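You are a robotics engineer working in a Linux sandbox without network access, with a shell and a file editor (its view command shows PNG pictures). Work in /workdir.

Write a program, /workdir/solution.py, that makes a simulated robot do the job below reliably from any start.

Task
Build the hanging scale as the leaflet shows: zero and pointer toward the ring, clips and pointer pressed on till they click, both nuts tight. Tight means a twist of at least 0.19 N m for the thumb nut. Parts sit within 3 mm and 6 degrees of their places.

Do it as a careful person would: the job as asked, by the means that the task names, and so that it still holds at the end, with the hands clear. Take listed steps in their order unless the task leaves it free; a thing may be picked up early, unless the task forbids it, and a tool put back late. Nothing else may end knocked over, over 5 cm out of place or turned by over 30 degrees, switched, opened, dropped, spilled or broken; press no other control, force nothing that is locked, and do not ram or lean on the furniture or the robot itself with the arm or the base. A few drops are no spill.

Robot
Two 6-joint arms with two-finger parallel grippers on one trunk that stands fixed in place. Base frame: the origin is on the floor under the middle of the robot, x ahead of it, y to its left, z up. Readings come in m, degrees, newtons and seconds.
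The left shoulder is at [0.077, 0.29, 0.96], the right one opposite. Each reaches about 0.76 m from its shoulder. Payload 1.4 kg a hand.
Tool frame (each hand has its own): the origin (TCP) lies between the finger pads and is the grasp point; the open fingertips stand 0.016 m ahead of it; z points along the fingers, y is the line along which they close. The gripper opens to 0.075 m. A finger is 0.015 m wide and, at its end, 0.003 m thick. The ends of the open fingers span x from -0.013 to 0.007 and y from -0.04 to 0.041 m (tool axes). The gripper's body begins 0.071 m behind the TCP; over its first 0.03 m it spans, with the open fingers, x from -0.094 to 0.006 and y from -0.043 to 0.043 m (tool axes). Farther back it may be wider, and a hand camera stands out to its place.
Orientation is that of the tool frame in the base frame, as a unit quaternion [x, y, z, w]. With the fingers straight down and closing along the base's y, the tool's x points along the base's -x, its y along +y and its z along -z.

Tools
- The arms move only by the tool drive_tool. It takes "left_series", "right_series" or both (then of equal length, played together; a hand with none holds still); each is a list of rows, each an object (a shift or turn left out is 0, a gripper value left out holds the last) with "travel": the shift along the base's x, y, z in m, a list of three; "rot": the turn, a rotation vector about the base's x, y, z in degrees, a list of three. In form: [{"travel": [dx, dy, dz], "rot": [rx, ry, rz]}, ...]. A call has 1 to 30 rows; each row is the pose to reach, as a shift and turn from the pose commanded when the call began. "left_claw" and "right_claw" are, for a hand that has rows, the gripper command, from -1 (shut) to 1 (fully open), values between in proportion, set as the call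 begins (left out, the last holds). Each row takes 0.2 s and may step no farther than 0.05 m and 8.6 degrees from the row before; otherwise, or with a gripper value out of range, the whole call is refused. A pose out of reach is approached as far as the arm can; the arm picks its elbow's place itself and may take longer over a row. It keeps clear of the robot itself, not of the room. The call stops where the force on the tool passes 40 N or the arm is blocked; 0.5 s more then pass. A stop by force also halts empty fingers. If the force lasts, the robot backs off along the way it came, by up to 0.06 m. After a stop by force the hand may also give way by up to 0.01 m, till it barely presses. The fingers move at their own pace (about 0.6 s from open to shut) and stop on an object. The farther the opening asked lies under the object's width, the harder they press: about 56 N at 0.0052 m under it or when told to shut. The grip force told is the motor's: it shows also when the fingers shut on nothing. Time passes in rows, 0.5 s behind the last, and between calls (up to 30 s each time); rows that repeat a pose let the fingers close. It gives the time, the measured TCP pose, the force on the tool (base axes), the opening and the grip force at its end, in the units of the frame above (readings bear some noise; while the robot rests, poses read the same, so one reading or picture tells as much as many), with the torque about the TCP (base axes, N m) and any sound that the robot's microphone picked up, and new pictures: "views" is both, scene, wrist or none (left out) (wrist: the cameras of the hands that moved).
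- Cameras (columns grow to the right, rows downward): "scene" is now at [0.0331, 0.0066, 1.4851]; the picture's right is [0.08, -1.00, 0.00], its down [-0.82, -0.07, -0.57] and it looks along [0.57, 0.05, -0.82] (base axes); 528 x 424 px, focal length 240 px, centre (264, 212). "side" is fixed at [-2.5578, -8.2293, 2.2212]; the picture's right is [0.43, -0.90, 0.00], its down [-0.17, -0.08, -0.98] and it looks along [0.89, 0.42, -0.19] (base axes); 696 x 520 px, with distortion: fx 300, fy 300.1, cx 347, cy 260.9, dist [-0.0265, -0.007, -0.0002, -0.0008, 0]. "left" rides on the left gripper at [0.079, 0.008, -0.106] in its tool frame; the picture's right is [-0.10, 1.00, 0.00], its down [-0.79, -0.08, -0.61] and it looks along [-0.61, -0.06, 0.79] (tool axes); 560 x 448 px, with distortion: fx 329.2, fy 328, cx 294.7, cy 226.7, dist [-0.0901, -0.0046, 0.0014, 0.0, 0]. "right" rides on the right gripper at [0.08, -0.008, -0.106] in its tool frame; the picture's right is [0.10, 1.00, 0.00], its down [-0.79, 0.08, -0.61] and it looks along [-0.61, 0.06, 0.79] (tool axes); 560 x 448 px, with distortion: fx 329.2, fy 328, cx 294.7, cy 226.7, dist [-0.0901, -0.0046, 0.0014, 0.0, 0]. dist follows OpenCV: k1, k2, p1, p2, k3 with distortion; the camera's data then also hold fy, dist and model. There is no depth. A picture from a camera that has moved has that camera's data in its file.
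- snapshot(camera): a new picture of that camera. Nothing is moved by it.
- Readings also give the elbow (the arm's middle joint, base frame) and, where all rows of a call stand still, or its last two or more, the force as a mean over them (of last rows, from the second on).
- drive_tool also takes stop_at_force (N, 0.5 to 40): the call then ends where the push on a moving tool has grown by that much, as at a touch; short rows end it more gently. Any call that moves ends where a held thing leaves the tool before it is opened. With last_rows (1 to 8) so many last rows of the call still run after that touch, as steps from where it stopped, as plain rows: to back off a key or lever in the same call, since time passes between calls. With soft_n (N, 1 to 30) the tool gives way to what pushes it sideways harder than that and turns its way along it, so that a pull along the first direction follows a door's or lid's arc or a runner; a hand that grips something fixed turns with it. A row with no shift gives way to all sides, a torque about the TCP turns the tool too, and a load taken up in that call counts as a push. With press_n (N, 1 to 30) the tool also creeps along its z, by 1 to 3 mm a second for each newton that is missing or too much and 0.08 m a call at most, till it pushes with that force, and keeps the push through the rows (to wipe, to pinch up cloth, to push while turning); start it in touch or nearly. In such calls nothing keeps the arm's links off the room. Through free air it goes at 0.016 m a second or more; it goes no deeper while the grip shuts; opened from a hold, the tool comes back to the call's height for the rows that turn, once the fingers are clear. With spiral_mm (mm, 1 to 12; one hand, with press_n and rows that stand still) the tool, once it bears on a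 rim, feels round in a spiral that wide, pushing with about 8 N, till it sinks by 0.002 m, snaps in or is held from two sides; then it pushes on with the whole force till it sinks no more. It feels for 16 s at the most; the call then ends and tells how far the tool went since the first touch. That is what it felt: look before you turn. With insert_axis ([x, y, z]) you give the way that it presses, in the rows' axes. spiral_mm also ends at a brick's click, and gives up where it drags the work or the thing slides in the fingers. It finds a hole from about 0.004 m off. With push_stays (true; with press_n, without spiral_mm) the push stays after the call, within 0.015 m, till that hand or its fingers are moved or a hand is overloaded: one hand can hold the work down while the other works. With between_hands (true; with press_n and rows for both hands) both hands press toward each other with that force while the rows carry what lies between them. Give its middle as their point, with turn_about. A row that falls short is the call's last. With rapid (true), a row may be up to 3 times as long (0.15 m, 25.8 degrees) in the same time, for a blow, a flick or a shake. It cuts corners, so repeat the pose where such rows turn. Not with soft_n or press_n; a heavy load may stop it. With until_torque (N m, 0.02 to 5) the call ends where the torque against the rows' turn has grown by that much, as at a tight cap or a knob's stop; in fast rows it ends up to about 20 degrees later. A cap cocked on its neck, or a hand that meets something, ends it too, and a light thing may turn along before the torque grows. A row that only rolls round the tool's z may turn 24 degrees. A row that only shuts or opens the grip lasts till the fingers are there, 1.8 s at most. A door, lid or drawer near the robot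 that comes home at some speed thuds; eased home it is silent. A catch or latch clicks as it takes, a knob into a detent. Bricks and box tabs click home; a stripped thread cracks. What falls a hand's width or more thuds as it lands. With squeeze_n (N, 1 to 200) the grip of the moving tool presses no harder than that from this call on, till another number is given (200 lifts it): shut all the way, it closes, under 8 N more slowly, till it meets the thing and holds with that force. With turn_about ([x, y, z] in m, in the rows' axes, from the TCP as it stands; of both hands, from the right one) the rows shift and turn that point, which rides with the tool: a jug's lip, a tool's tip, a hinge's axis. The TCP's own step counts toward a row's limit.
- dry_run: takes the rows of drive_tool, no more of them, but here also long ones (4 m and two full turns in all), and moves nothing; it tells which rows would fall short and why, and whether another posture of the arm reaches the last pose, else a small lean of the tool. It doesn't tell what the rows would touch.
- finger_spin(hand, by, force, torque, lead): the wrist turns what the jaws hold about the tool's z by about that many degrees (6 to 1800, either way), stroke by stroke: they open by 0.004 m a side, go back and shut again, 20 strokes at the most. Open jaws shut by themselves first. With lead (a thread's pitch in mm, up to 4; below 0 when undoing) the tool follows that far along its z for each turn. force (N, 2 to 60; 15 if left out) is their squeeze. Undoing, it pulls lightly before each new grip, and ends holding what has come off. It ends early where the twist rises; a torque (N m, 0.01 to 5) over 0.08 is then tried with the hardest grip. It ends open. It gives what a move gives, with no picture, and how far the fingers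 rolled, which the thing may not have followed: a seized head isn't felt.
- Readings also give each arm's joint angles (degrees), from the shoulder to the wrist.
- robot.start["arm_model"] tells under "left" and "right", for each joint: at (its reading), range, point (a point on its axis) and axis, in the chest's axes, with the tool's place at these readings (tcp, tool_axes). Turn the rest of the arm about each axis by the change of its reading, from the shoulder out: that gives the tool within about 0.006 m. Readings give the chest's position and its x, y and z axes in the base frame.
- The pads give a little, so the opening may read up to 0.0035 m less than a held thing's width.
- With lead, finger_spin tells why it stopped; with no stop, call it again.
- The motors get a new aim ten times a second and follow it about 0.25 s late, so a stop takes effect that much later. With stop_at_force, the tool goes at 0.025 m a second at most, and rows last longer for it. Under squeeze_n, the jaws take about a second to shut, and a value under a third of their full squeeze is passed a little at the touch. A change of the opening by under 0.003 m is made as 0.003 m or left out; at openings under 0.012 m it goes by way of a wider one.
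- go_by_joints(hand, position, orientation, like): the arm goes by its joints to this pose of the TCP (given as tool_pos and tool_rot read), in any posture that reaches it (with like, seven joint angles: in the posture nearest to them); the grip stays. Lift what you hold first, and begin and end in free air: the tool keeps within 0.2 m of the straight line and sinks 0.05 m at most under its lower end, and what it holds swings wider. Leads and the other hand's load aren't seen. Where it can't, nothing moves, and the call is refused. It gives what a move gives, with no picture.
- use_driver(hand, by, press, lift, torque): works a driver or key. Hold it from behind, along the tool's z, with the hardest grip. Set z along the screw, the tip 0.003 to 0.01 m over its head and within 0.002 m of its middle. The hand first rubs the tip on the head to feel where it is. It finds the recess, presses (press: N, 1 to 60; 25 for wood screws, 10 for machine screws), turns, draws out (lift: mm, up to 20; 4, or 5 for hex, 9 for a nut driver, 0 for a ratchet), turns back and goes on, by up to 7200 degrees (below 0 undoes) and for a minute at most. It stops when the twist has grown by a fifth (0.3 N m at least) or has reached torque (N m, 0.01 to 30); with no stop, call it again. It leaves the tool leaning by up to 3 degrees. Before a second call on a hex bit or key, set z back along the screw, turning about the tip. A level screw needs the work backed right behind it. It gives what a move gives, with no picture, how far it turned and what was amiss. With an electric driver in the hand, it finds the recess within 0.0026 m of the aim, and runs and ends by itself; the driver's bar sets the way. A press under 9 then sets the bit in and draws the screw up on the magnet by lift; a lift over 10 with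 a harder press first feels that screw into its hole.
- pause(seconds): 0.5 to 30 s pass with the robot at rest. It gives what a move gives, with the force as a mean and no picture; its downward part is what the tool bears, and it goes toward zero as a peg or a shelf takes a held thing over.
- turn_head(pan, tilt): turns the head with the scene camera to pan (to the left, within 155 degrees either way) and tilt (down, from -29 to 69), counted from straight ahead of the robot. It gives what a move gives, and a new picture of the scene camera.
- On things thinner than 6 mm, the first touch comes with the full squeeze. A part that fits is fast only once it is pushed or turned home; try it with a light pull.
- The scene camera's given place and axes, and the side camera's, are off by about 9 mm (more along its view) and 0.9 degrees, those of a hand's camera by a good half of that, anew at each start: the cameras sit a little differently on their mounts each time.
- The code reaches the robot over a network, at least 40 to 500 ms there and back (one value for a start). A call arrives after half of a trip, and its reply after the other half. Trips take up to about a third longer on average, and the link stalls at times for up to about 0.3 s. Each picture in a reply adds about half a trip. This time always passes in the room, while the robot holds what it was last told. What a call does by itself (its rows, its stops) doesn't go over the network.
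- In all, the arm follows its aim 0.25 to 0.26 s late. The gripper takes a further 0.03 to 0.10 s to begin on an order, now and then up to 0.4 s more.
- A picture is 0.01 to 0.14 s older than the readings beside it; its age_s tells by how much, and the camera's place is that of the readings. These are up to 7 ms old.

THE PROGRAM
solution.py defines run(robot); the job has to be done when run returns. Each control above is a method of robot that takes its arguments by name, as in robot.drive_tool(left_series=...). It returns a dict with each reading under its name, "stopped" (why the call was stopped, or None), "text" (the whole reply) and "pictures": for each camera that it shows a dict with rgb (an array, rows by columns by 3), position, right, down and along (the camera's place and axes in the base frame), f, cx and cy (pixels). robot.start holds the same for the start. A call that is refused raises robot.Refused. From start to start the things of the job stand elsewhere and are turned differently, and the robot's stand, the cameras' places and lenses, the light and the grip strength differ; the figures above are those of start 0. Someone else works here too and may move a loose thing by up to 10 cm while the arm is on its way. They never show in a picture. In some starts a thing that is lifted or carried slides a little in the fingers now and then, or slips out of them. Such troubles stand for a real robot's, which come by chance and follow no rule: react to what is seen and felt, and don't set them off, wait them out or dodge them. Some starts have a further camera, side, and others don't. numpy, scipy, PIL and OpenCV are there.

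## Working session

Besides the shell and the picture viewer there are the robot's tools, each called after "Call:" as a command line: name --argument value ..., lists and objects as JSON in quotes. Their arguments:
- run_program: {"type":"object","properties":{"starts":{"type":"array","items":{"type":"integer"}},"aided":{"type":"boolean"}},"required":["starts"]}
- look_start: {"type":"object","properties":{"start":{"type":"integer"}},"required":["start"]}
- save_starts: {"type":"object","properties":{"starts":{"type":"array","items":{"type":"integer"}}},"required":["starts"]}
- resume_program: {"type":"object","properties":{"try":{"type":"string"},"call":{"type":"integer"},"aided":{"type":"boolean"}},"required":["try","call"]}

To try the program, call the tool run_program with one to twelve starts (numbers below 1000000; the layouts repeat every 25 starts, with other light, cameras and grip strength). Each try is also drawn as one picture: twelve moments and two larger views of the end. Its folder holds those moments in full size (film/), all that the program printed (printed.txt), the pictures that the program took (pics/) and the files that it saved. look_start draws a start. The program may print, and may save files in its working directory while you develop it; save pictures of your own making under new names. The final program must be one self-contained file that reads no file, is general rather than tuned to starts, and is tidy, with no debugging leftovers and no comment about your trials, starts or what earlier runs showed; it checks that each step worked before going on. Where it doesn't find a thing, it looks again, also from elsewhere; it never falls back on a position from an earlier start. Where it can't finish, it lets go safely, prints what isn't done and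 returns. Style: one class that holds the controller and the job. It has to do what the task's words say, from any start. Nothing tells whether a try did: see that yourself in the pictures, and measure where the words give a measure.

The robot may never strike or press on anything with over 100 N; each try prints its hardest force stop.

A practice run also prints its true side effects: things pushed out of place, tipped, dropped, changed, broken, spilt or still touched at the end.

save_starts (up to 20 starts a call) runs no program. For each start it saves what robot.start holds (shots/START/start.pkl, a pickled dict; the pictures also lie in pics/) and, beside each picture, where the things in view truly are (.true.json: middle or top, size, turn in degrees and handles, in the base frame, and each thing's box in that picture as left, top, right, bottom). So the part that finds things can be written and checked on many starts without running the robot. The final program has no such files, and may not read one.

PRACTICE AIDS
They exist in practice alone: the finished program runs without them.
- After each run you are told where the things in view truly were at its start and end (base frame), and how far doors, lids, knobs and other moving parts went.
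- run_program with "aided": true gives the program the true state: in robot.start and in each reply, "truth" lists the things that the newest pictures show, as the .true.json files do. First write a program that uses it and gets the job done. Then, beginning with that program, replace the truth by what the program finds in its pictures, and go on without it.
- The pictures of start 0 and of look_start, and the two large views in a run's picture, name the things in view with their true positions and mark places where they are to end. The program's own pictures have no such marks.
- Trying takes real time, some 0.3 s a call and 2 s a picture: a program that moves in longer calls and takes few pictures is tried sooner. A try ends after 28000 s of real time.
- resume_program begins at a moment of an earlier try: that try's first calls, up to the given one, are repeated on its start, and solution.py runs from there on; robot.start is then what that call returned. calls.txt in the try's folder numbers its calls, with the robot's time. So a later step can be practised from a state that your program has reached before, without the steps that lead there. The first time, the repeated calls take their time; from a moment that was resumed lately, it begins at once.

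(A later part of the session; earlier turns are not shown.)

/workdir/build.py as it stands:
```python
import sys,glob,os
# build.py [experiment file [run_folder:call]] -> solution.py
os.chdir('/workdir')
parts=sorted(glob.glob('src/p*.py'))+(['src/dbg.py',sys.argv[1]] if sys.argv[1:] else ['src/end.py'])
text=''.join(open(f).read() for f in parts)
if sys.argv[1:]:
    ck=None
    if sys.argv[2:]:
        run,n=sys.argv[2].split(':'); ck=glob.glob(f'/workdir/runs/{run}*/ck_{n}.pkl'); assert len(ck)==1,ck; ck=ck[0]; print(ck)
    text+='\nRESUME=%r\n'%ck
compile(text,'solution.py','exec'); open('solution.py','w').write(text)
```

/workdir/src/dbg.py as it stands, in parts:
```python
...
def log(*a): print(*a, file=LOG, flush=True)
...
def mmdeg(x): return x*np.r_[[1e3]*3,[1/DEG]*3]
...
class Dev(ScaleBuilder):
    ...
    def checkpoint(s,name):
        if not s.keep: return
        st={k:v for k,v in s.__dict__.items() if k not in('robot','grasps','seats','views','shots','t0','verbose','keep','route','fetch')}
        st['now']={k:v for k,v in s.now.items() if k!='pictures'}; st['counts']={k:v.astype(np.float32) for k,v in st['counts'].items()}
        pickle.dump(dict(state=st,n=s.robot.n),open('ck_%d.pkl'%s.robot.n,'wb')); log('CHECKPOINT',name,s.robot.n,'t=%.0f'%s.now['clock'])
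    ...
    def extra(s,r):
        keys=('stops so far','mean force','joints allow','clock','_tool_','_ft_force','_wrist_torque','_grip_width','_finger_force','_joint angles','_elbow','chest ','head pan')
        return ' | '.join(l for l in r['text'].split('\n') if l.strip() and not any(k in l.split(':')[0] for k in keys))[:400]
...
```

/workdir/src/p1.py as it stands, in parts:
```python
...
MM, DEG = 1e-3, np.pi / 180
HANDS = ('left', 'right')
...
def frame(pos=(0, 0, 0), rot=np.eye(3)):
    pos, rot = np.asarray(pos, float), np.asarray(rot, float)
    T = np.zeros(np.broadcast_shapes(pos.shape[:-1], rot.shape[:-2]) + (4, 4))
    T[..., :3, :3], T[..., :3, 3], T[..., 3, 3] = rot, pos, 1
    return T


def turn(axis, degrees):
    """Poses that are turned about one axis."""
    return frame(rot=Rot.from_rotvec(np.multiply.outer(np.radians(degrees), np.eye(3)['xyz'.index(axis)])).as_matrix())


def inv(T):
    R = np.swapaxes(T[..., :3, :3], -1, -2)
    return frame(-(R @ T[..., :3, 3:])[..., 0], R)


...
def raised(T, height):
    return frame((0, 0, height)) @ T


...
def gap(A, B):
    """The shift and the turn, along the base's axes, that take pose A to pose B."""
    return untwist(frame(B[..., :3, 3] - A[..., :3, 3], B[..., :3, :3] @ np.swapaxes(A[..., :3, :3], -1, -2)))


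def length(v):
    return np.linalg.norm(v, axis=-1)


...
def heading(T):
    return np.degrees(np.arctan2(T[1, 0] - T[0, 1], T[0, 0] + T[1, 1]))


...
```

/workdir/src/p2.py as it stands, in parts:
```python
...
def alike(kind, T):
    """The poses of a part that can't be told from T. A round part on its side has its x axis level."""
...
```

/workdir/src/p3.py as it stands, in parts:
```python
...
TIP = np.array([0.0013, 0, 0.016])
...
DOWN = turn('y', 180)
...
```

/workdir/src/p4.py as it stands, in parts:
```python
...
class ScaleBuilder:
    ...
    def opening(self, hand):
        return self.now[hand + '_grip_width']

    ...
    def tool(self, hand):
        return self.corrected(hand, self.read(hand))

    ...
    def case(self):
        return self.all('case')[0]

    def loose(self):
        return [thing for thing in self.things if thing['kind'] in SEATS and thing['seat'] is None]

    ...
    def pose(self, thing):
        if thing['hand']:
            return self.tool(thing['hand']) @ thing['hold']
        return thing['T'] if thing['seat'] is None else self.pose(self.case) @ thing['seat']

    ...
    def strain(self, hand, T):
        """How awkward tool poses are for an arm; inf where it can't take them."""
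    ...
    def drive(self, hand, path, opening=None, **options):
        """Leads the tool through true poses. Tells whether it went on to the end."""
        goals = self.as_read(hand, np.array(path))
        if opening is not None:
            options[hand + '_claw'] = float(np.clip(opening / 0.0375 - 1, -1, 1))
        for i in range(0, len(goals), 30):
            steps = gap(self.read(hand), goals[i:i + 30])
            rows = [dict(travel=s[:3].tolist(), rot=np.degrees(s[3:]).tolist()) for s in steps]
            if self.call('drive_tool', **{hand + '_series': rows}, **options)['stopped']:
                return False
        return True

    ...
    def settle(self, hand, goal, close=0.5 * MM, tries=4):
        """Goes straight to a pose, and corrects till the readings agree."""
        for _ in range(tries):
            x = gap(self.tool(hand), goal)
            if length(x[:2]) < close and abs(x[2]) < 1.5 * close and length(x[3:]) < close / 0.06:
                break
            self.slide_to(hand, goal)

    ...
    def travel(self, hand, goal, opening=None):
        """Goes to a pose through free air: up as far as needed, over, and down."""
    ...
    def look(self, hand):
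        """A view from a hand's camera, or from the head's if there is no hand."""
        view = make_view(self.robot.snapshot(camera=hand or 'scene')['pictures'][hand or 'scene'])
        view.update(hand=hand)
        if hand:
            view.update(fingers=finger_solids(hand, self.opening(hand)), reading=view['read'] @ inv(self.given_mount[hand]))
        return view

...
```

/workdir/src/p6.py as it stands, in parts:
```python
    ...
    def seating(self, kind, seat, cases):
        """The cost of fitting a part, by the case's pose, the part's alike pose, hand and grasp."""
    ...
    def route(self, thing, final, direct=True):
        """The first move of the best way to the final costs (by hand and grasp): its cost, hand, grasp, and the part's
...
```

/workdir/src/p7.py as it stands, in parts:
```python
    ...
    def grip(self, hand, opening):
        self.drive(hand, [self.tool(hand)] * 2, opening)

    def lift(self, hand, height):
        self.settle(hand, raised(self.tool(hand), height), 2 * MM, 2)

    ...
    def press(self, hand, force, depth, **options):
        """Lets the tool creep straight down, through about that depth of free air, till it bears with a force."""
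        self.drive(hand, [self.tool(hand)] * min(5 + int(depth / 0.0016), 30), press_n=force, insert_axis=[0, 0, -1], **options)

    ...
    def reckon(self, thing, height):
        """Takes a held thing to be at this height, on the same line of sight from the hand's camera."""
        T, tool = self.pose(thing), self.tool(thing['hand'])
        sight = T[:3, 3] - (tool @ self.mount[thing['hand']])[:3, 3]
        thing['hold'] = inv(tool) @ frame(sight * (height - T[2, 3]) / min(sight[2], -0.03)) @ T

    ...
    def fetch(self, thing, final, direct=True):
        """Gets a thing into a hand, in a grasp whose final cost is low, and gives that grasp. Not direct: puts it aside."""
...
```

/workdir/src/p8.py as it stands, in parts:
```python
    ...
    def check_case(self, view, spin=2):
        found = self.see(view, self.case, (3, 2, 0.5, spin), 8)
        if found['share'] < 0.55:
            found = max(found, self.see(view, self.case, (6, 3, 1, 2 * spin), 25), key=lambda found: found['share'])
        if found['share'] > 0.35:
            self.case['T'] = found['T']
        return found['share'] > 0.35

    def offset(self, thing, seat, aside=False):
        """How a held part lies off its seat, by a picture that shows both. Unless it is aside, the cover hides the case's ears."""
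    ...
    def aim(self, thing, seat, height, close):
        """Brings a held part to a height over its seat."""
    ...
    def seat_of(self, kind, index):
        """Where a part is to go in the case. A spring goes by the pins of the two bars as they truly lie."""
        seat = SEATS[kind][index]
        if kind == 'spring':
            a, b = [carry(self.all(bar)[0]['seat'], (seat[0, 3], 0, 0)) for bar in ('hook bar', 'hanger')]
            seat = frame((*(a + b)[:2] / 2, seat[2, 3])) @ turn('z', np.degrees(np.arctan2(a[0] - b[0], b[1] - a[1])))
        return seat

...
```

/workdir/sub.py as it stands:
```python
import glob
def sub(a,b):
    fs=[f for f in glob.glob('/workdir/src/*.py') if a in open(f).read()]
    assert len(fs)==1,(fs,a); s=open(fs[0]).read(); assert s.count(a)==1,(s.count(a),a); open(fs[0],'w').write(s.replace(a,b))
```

View /workdir/v/a.png

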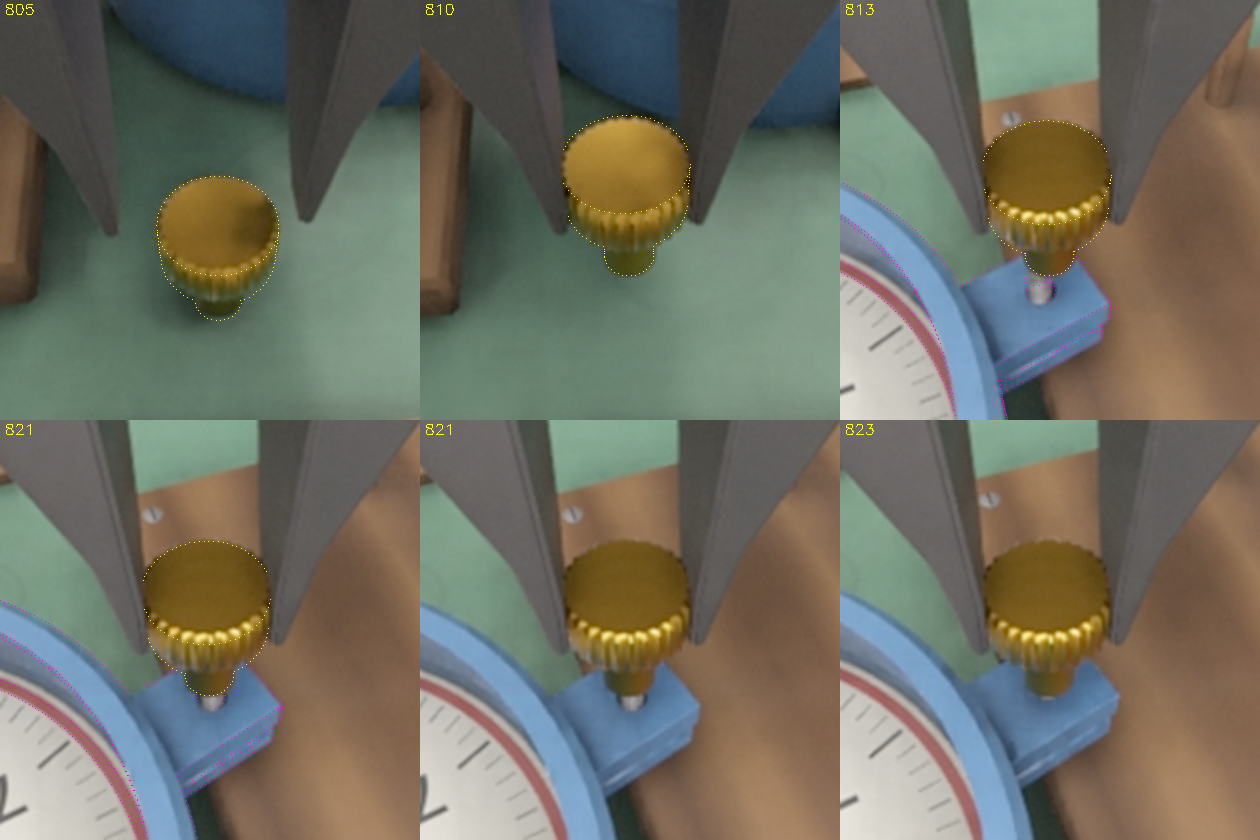

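```bash
cd /workdir && python - <<'E'
from sub import sub
sub("""        if found['share'] < 0.8 * thing['share'] and thing['kind'] != 'clip':
""","""        if found['share'] < {'clip': 0, 'nut': 0.5}.get(thing['kind'], 0.8 * thing['share']):
""")
sub("""'nut': [(-106, 0, 55.5), (106, 0, 55.5)]}""","""'nut': [(-106, 0, 61.3), (106, 0, 61.3)]}""")
sub("""'cover': [65.5], 'nut': [65.5]}""","""'cover': [65.5], 'nut': [66]}""")
sub("""    def insert(self, thing, seat):
""","""    def gauge(self, thing, seat):
        \"\"\"Touches the cover's rim with a held nut, to learn just how high the nut is.\"\"\"
        rim = frame((-0.026 * np.sign(seat[0, 3]), 0, RIM - seat[2, 3])) @ seat
        self.travel(thing['hand'], raised(self.case['T'] @ rim, 0.012) @ inv(thing['hold']))
        self.aim(thing, rim, 0.007, 1.5 * MM)
        self.press(thing['hand'], 3, 0.012)
        self.reckon(thing, self.pose(thing)[2, 3] - self.offset(thing, rim)[2])
        self.lift(thing['hand'], 0.008)

    def insert(self, thing, seat):
""")
sub("""CRADLE = 18 * MM
""","""CRADLE, RIM = 18 * MM, 76 * MM  # the heights of the cradle, and of the cover's rim in the case
""")
E
cat > exp/spin.py <<'E'
def experiment(s):
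    kind,index='nut',0
    final=s.seating(kind,index,s.case['T'][None])[0]
    thing=min((t for t in s.loose() if t['kind']==kind),key=lambda t:s.route(t,final.min(0))[0])
    grasp=s.fetch(thing,final.min(0)); hand=thing['hand']
    seat=alike(kind,s.seat_of(kind,index))[final[:,HANDS.index(hand),grasp].argmin()]
    s.gauge(thing,seat); s.insert(thing,seat); s.myseat=seat; s.checkpoint('on')
    def tr(): 
        T=s.shots[-1]['truth']; return [(*t['centre'],t['yaw']) for t in T if 'case' in t['name'] or 'nut' in t['name'] and t['centre'][2]>.78]
    G=frame((0,0,.019))@DOWN@frame(-TIP)
    def tools(): return s.case['T']@seat@turn('z',np.arange(0,-720,-7.5))@G
    cost=np.lib.stride_tricks.sliding_window_view(s.strain(hand,tools()),13).mean(1); a=cost.argmin()
    s.grip(hand,.036); thing.update(hand=None,seat=seat)
    for k in range(30):
        P=tools(); i=length(gap(P,s.tool(hand))[:,3:])+1e-3*abs(np.arange(96)-a); i=i.argmin()
        s.drive(hand,[s.tool(hand)]*2+list(P[i:a:-1] if i>a else P[i:a])+[P[a]],.036)
        s.check_case(s.look(hand)); t=tr()
        P=tools(); s.settle(hand,P[a],MM,2)
        s.grip(hand,0); w=s.opening(hand)
        if w<.02: break
        ok=s.drive(hand,P[a+1:a+13],until_torque=.3); log('K',k,t,'w %.1f'%(w*1e3),s.now[hand+'_wrist_torque'][2],mmdeg(gap(P[a+12],s.tool(hand)))[[0,1,2,5]])
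        if k%4==3 or not ok: s.checkpoint('stroke')
        if not ok: s.look(hand); log('K',tr()); break
E
python build.py exp/spin.py 030:782
```

```text
/workdir/runs/030_start0/ck_782.pkl
```

Call:
resume_program --try "runs/030_start0" --call 782 --aided true

```text
start 0: the program ran to its end; ended at 2015 s after 177 calls; force stops 0; side effects: scale nut1 is still touched; picture: runs/035_start0/film.png
truly, at the start (base frame, m): ring hanger middle [0.416, -0.203, 0.748], turned 169.0 degrees; hook bar middle [0.584, -0.107, 0.748], turned -85.0 degrees; coil spring middle [0.441, 0.048, 0.746], turned -1.0 degrees; coil spring middle [0.728, 0.085, 0.746], turned 120.0 degrees; brass pinion middle [0.47, 0.295, 0.778], turned -90.0 degrees; bearing bridge middle [0.456, 0.444, 0.76], turned -92.0 degrees; scale dial middle [0.685, -0.309, 0.745], turned 174.0 degrees; glazed cover middle [0.717, 0.446, 0.755], turned 55.0 degrees; scale pointer middle [0.468, -0.356, 0.746], turned -115.0 degrees; push clip middle [0.358, 0.332, 0.746], turned -82.0 degrees; thumb nut middle [0.372, 0.186, 0.753], turned 129.0 degrees; push clip middle [0.47, 0.582, 0.746], turned -164.0 degrees; thumb nut middle [0.392, 0.029, 0.753], turned 124.0 degrees; scale case middle [0.575, 0.1, 0.791], turned -90.0 degrees
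truly, at the end (base frame, m): ring hanger middle [0.415, -0.003, 0.752], turned -166.0 degrees; hook bar middle [0.378, 0.146, 0.752], turned -167.0 degrees; brass pinion middle [0.393, 0.087, 0.774], turned -134.0 degrees; scale dial middle [0.393, 0.088, 0.787], turned -172.0 degrees; glazed cover middle [0.393, 0.087, 0.801], turned 14.0 degrees; scale pointer middle [0.398, 0.066, 0.803], turned -166.0 degrees; thumb nut middle [0.378, -0.101, 0.753], turned 0.0 degrees; thumb nut middle [0.496, 0.112, 0.812], turned 17.0 degrees; scale case middle [0.393, 0.087, 0.773], turned -166.0 degrees; leaflet middle [0.932, 0.037, 0.873], turned -98.0 degrees
42 views, clock 2014 calls 959 cpu 10 MB 146
```

```bash
cd /workdir && grep  'offset\|^K\|STOP\|press_n\|Error\|Mishap\|CHECK' runs/035*/log.txt | sed 's/drive_tool//; s/  */ /g' | cut -c1-200 | head -60
```

```text
 offset #814 [-1.3 3. 11.8 -0.6 -0. 0.2] true [-1.2 2.1 12.5 -0. 2. ]
 offset #818 [ 1.2 1.4 5.8 -0.6 0.2 0.1] true [ 1.4 0.4 6.5 -0. 2. ]
 offset #820 [ 0.4 0.3 5.8 -0.7 0.1 0.3] true [ 1.2 -0.6 6.5 -0. 2. ]
 call 821 {'press_n': 3} l [473.3 109.5 853.8] F [ 2.6 -1.9 4.7] w 24.3 56.0 
 offset #822 [-1.2 -0.1 -1.1 -0.3 0.4 0.4] true [ 0.2 -0.4 0.5 -0. 2. ]
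 offset #826 [ 0.1 0.5 17.2 -0.1 0.1 -0.7] true [ 0.2 -0.6 18.2 -0. 2. ]
 offset #828 [ 0.2 0.6 14.4 -0.1 0. -0.9] true [ 0.2 -0.6 15.2 -0. 2. ]
 offset #830 [ 0.6 0.1 8.6 0. 0.2 -0.6] true [ 1.2 -0.9 9.2 -0. 2. ]
 call 831 {'press_n': 4} l [498.4 116.9 839. ] F [ 1.3 -0.9 4.9] w 24.3 56.1 
 offset #832 [-0.9 -0.7 -0.8 -3. 0.8 -0.4] true [-0.7 -0.4 0.2 -0. 0. ]
CHECKPOINT on 832 t=1726
K 0 [(0.498, 0.116, 0.818, 30.0), (0.395, 0.088, 0.773, -165.0)] w 24.5 0.08 [-0.6 0.7 -1.5 0.6]
K 1 [(0.498, 0.115, 0.818, -59.0), (0.395, 0.088, 0.773, -165.0)] w 24.5 0.08 [-0.3 0.3 -0.6 0.5]
K 2 [(0.497, 0.115, 0.818, -149.0), (0.395, 0.088, 0.773, -165.0)] w 24.5 0.08 [ 0.2 1. -1.4 0.6]
K 3 [(0.497, 0.115, 0.818, 121.0), (0.395, 0.088, 0.773, -165.0)] w 24.8 -0.02 [-0.2 -0.5 -1. -0. ]
CHECKPOINT stroke 855 t=1778
K 4 [(0.497, 0.115, 0.817, 31.0), (0.395, 0.088, 0.773, -165.0)] w 24.5 0.08 [ 0.4 0.5 -1.5 0.6]
K 5 [(0.497, 0.115, 0.817, -59.0), (0.395, 0.088, 0.773, -165.0)] w 24.5 0.05 [ 0.1 0.1 -0.6 1.1]
K 6 [(0.497, 0.115, 0.817, -148.0), (0.395, 0.088, 0.773, -165.0)] w 24.5 0.07 [-0.2 0.4 0.7 0.6]
K 7 [(0.497, 0.115, 0.817, 122.0), (0.395, 0.088, 0.773, -165.0)] w 24.8 0.1 [ 0.4 0.6 -1.6 0.1]
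CHECKPOINT stroke 876 t=1825
K 8 [(0.497, 0.115, 0.816, 32.0), (0.395, 0.088, 0.773, -165.0)] w 24.8 0.05 [ 0.8 0.7 -1.5 0.9]
K 9 [(0.497, 0.114, 0.816, -58.0), (0.395, 0.088, 0.773, -165.0)] w 24.5 0.05 [ 0.4 0.5 -0.8 0.6]
K 10 [(0.497, 0.114, 0.816, -147.0), (0.395, 0.088, 0.773, -165.0)] w 24.5 0.09 [-0. 0. -0.8 1. ]
K 11 [(0.497, 0.114, 0.816, 124.0), (0.395, 0.088, 0.773, -165.0)] w 24.8 0.05 [ 1.2 -0.2 -0.4 0.4]
CHECKPOINT stroke 897 t=1872
K 12 [(0.497, 0.114, 0.815, 35.0), (0.394, 0.087, 0.773, -166.0)] w 24.5 0.07 [ 0.9 0.8 -1. 0.7]
K 13 [(0.497, 0.114, 0.815, -55.0), (0.394, 0.087, 0.773, -166.0)] w 24.8 0.05 [ 0.8 1.1 -0.3 0.5]
K 14 [(0.497, 0.114, 0.815, -145.0), (0.394, 0.088, 0.773, -166.0)] w 24.8 0.08 [-0.4 -0.3 -0.8 0.5]
K 15 [(0.497, 0.114, 0.815, 127.0), (0.394, 0.087, 0.773, -166.0)] w 24.8 0.1 [0.3 0.6 0.5 0.5]
CHECKPOINT stroke 916 t=1916
K 16 [(0.497, 0.114, 0.814, 38.0), (0.394, 0.088, 0.773, -166.0)] w 24.8 0.01 [-0.2 0.2 -1. 0.3]
K 17 [(0.497, 0.114, 0.814, -52.0), (0.394, 0.087, 0.773, -166.0)] w 24.8 0.06 [ 0.2 -0.3 -0.2 0.8]
K 18 [(0.497, 0.114, 0.814, -140.0), (0.394, 0.087, 0.773, -166.0)] w 24.5 0.06 [ 0.6 0.3 -1.4 0.6]
K 19 [(0.496, 0.113, 0.814, 132.0), (0.394, 0.087, 0.773, -166.0)] w 24.5 0.09 [0.4 0.4 0.7 0.4]
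CHECKPOINT stroke 933 t=1958
K 20 [(0.496, 0.113, 0.813, 44.0), (0.394, 0.087, 0.773, -166.0)] w 24.5 0.06 [ 0.3 0.3 -0.9 0.6]
K 21 [(0.496, 0.113, 0.813, -45.0), (0.394, 0.087, 0.773, -166.0)] w 24.3 0.04 [ 0.1 0.5 -0.7 0.3]
K 22 [(0.496, 0.113, 0.813, -132.0), (0.393, 0.087, 0.773, -166.0)] w 24.3 0.09 [ 1.6 0.4 -1.1 0. ]
K 23 [(0.496, 0.113, 0.813, 139.0), (0.393, 0.087, 0.773, -166.0)] w 24.0 0.05 [ 0.4 0. -0.7 0.8]
CHECKPOINT stroke 954 t=2005
 STOP 958 stopped in row 6 (left hand): the torque grew by the amount asked; the commanded pose is now the measured one
K 24 [(0.496, 0.112, 0.813, 51.0), (0.393, 0.087, 0.773, -166.0)] w 24.3 -0.12 [ 0.5 -1. 0.7 55.1]
CHECKPOINT stroke 958 t=2014
K [(0.496, 0.112, 0.812, 17.0), (0.393, 0.087, 0.773, -166.0)]
```

```bash
cd /workdir
cat > exp/tq.py <<'E'
def experiment(s):
    hand='left'; seat=s.myseat
    def tr(): 
        s.look(hand); T=s.shots[-1]['truth']; return [(*t['centre'],t['yaw']) for t in T if 'case' in t['name'] or 'nut' in t['name'] and t['centre'][2]>.78]
    G=frame((0,0,.019))@DOWN@frame(-TIP)
    def about(T,a):
        p=(s.case['T']@seat)[:3,3]; return frame(p)@turn('z',a)@frame(-p)@T
    s.grip(hand,.036); s.drive(hand,about(s.tool(hand),np.arange(7.5,91,7.5))); s.check_case(s.look(hand))
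    P=s.case['T']@seat@turn('z',np.arange(0,-360,-7.5))@G; s.settle(hand,P[length(gap(P,s.tool(hand))[:,3:]).argmin()],MM,2); s.grip(hand,0); h0=heading(s.tool(hand)@DOWN)
    log('K start',tr(),s.now[hand+'_wrist_torque'][2])
    for tq in (.05,.1,.15,.2,.25,.3,.4,.5,.7,1.):
        s.heard=''; s.drive(hand,about(s.tool(hand),-np.arange(1.5,45.1,1.5)),until_torque=tq)
        log('K',tq,'tool %.1f'%(heading(s.tool(hand)@DOWN)-h0),s.now[hand+'_wrist_torque'][2],s.now[hand+'_ft_force'],(s.now['stopped'] or '')[:30],s.heard,tr())
        if heading(s.tool(hand)@DOWN)-h0<-80: break
E
python build.py exp/tq.py 035:954
```

```text
/workdir/runs/035_start0/ck_954.pkl
```

Call:
resume_program --try "runs/035_start0" --call 954 --aided true

```text
start 0: the program ran to its end; ended at 2058 s after 23 calls; force stops 0; side effects: scale nut1 is still touched; picture: runs/036_start0/film.png
truly, at the start (base frame, m): ring hanger middle [0.416, -0.203, 0.748], turned 169.0 degrees; hook bar middle [0.584, -0.107, 0.748], turned -85.0 degrees; coil spring middle [0.441, 0.048, 0.746], turned -1.0 degrees; coil spring middle [0.728, 0.085, 0.746], turned 120.0 degrees; brass pinion middle [0.47, 0.295, 0.778], turned -90.0 degrees; bearing bridge middle [0.456, 0.444, 0.76], turned -92.0 degrees; scale dial middle [0.685, -0.309, 0.745], turned 174.0 degrees; glazed cover middle [0.717, 0.446, 0.755], turned 55.0 degrees; scale pointer middle [0.468, -0.356, 0.746], turned -115.0 degrees; push clip middle [0.358, 0.332, 0.746], turned -82.0 degrees; thumb nut middle [0.372, 0.186, 0.753], turned 129.0 degrees; push clip middle [0.47, 0.582, 0.746], turned -164.0 degrees; thumb nut middle [0.392, 0.029, 0.753], turned 124.0 degrees; scale case middle [0.575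, 0.1, 0.791], turned -90.0 degrees
truly, at the end (base frame, m): ring hanger middle [0.395, -0.001, 0.752], turned -175.0 degrees; hook bar middle [0.38, 0.153, 0.752], turned -175.0 degrees; scale dial middle [0.386, 0.093, 0.787], turned 179.0 degrees; glazed cover middle [0.386, 0.092, 0.801], turned 6.0 degrees; scale pointer middle [0.388, 0.07, 0.803], turned -174.0 degrees; thumb nut middle [0.378, -0.101, 0.753], turned 0.0 degrees; thumb nut middle [0.492, 0.102, 0.812], turned -9.0 degrees; scale case middle [0.386, 0.092, 0.773], turned -175.0 degrees; leaflet middle [0.932, 0.037, 0.873], turned -98.0 degrees
11 views, clock 2057 calls 977 cpu 1 MB 125
```

```bash
cd /workdir && grep  '^K\|Error\|Mishap' runs/036*/log.txt | sed 's/  */ /g' | cut -c1-220
```

```text
K start [(0.496, 0.112, 0.813, 51.0), (0.393, 0.087, 0.773, -166.0)] 0.01
K 0.05 tool -15.6 0.03 [2.3, -1.0, 0.9] stopped in row 12 (left hand): [(0.496, 0.112, 0.812, 35.0), (0.393, 0.087, 0.773, -166.0)]
K 0.1 tool -22.5 -0.1 [-10.2, 6.6, -0.2] stopped in row 6 (left hand): [(0.496, 0.112, 0.812, 28.0), (0.393, 0.087, 0.773, -166.0)]
K 0.15 tool -25.4 0.02 [-0.5, -0.4, -0.1] stopped in row 4 (left hand): [(0.496, 0.112, 0.812, 26.0), (0.393, 0.087, 0.773, -166.0)]
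K 0.2 tool -28.9 0.0 [-2.2, 2.0, -0.3] stopped in row 4 (left hand): [(0.496, 0.112, 0.812, 23.0), (0.393, 0.087, 0.773, -166.0)]
K 0.25 tool -31.6 -0.05 [-4.2, 2.8, -0.6] stopped in row 4 (left hand): [(0.496, 0.112, 0.812, 20.0), (0.393, 0.087, 0.773, -166.0)]
K 0.3 tool -34.0 0.02 [-0.4, -0.2, 0.2] stopped in row 4 (left hand): [(0.496, 0.112, 0.812, 18.0), (0.393, 0.087, 0.773, -166.0)]
K 0.4 tool -41.7 -0.05 [-1.5, 0.8, 0.4] stopped in row 8 (left hand): [(0.496, 0.111, 0.812, 11.0), (0.393, 0.087, 0.773, -167.0)]
K 0.5 tool -47.8 -0.01 [-0.4, 1.1, 0.5] stopped in row 8 (left hand): [(0.495, 0.109, 0.812, 5.0), (0.391, 0.087, 0.773, -168.0)]
K 0.7 tool -90.5 0.5 [7.1, -7.5, -0.6] [(0.492, 0.102, 0.812, -9.0), (0.386, 0.092, 0.773, -175.0)]
```

```bash
cd /workdir; python -c "
from PIL import Image
im=Image.open('runs/035_start0/film.png'); print(im.size)"; ls runs/035_start0/film
```

```text
(1280, 1000)
00_1640s.png
01_1640s.png
02_1726s.png
03_1726s.png
04_1726s.png
05_1818s.png
06_1818s.png
07_1916s.png
08_1916s.png
09_1916s.png
10_2015s.png
11_2015s.png
```

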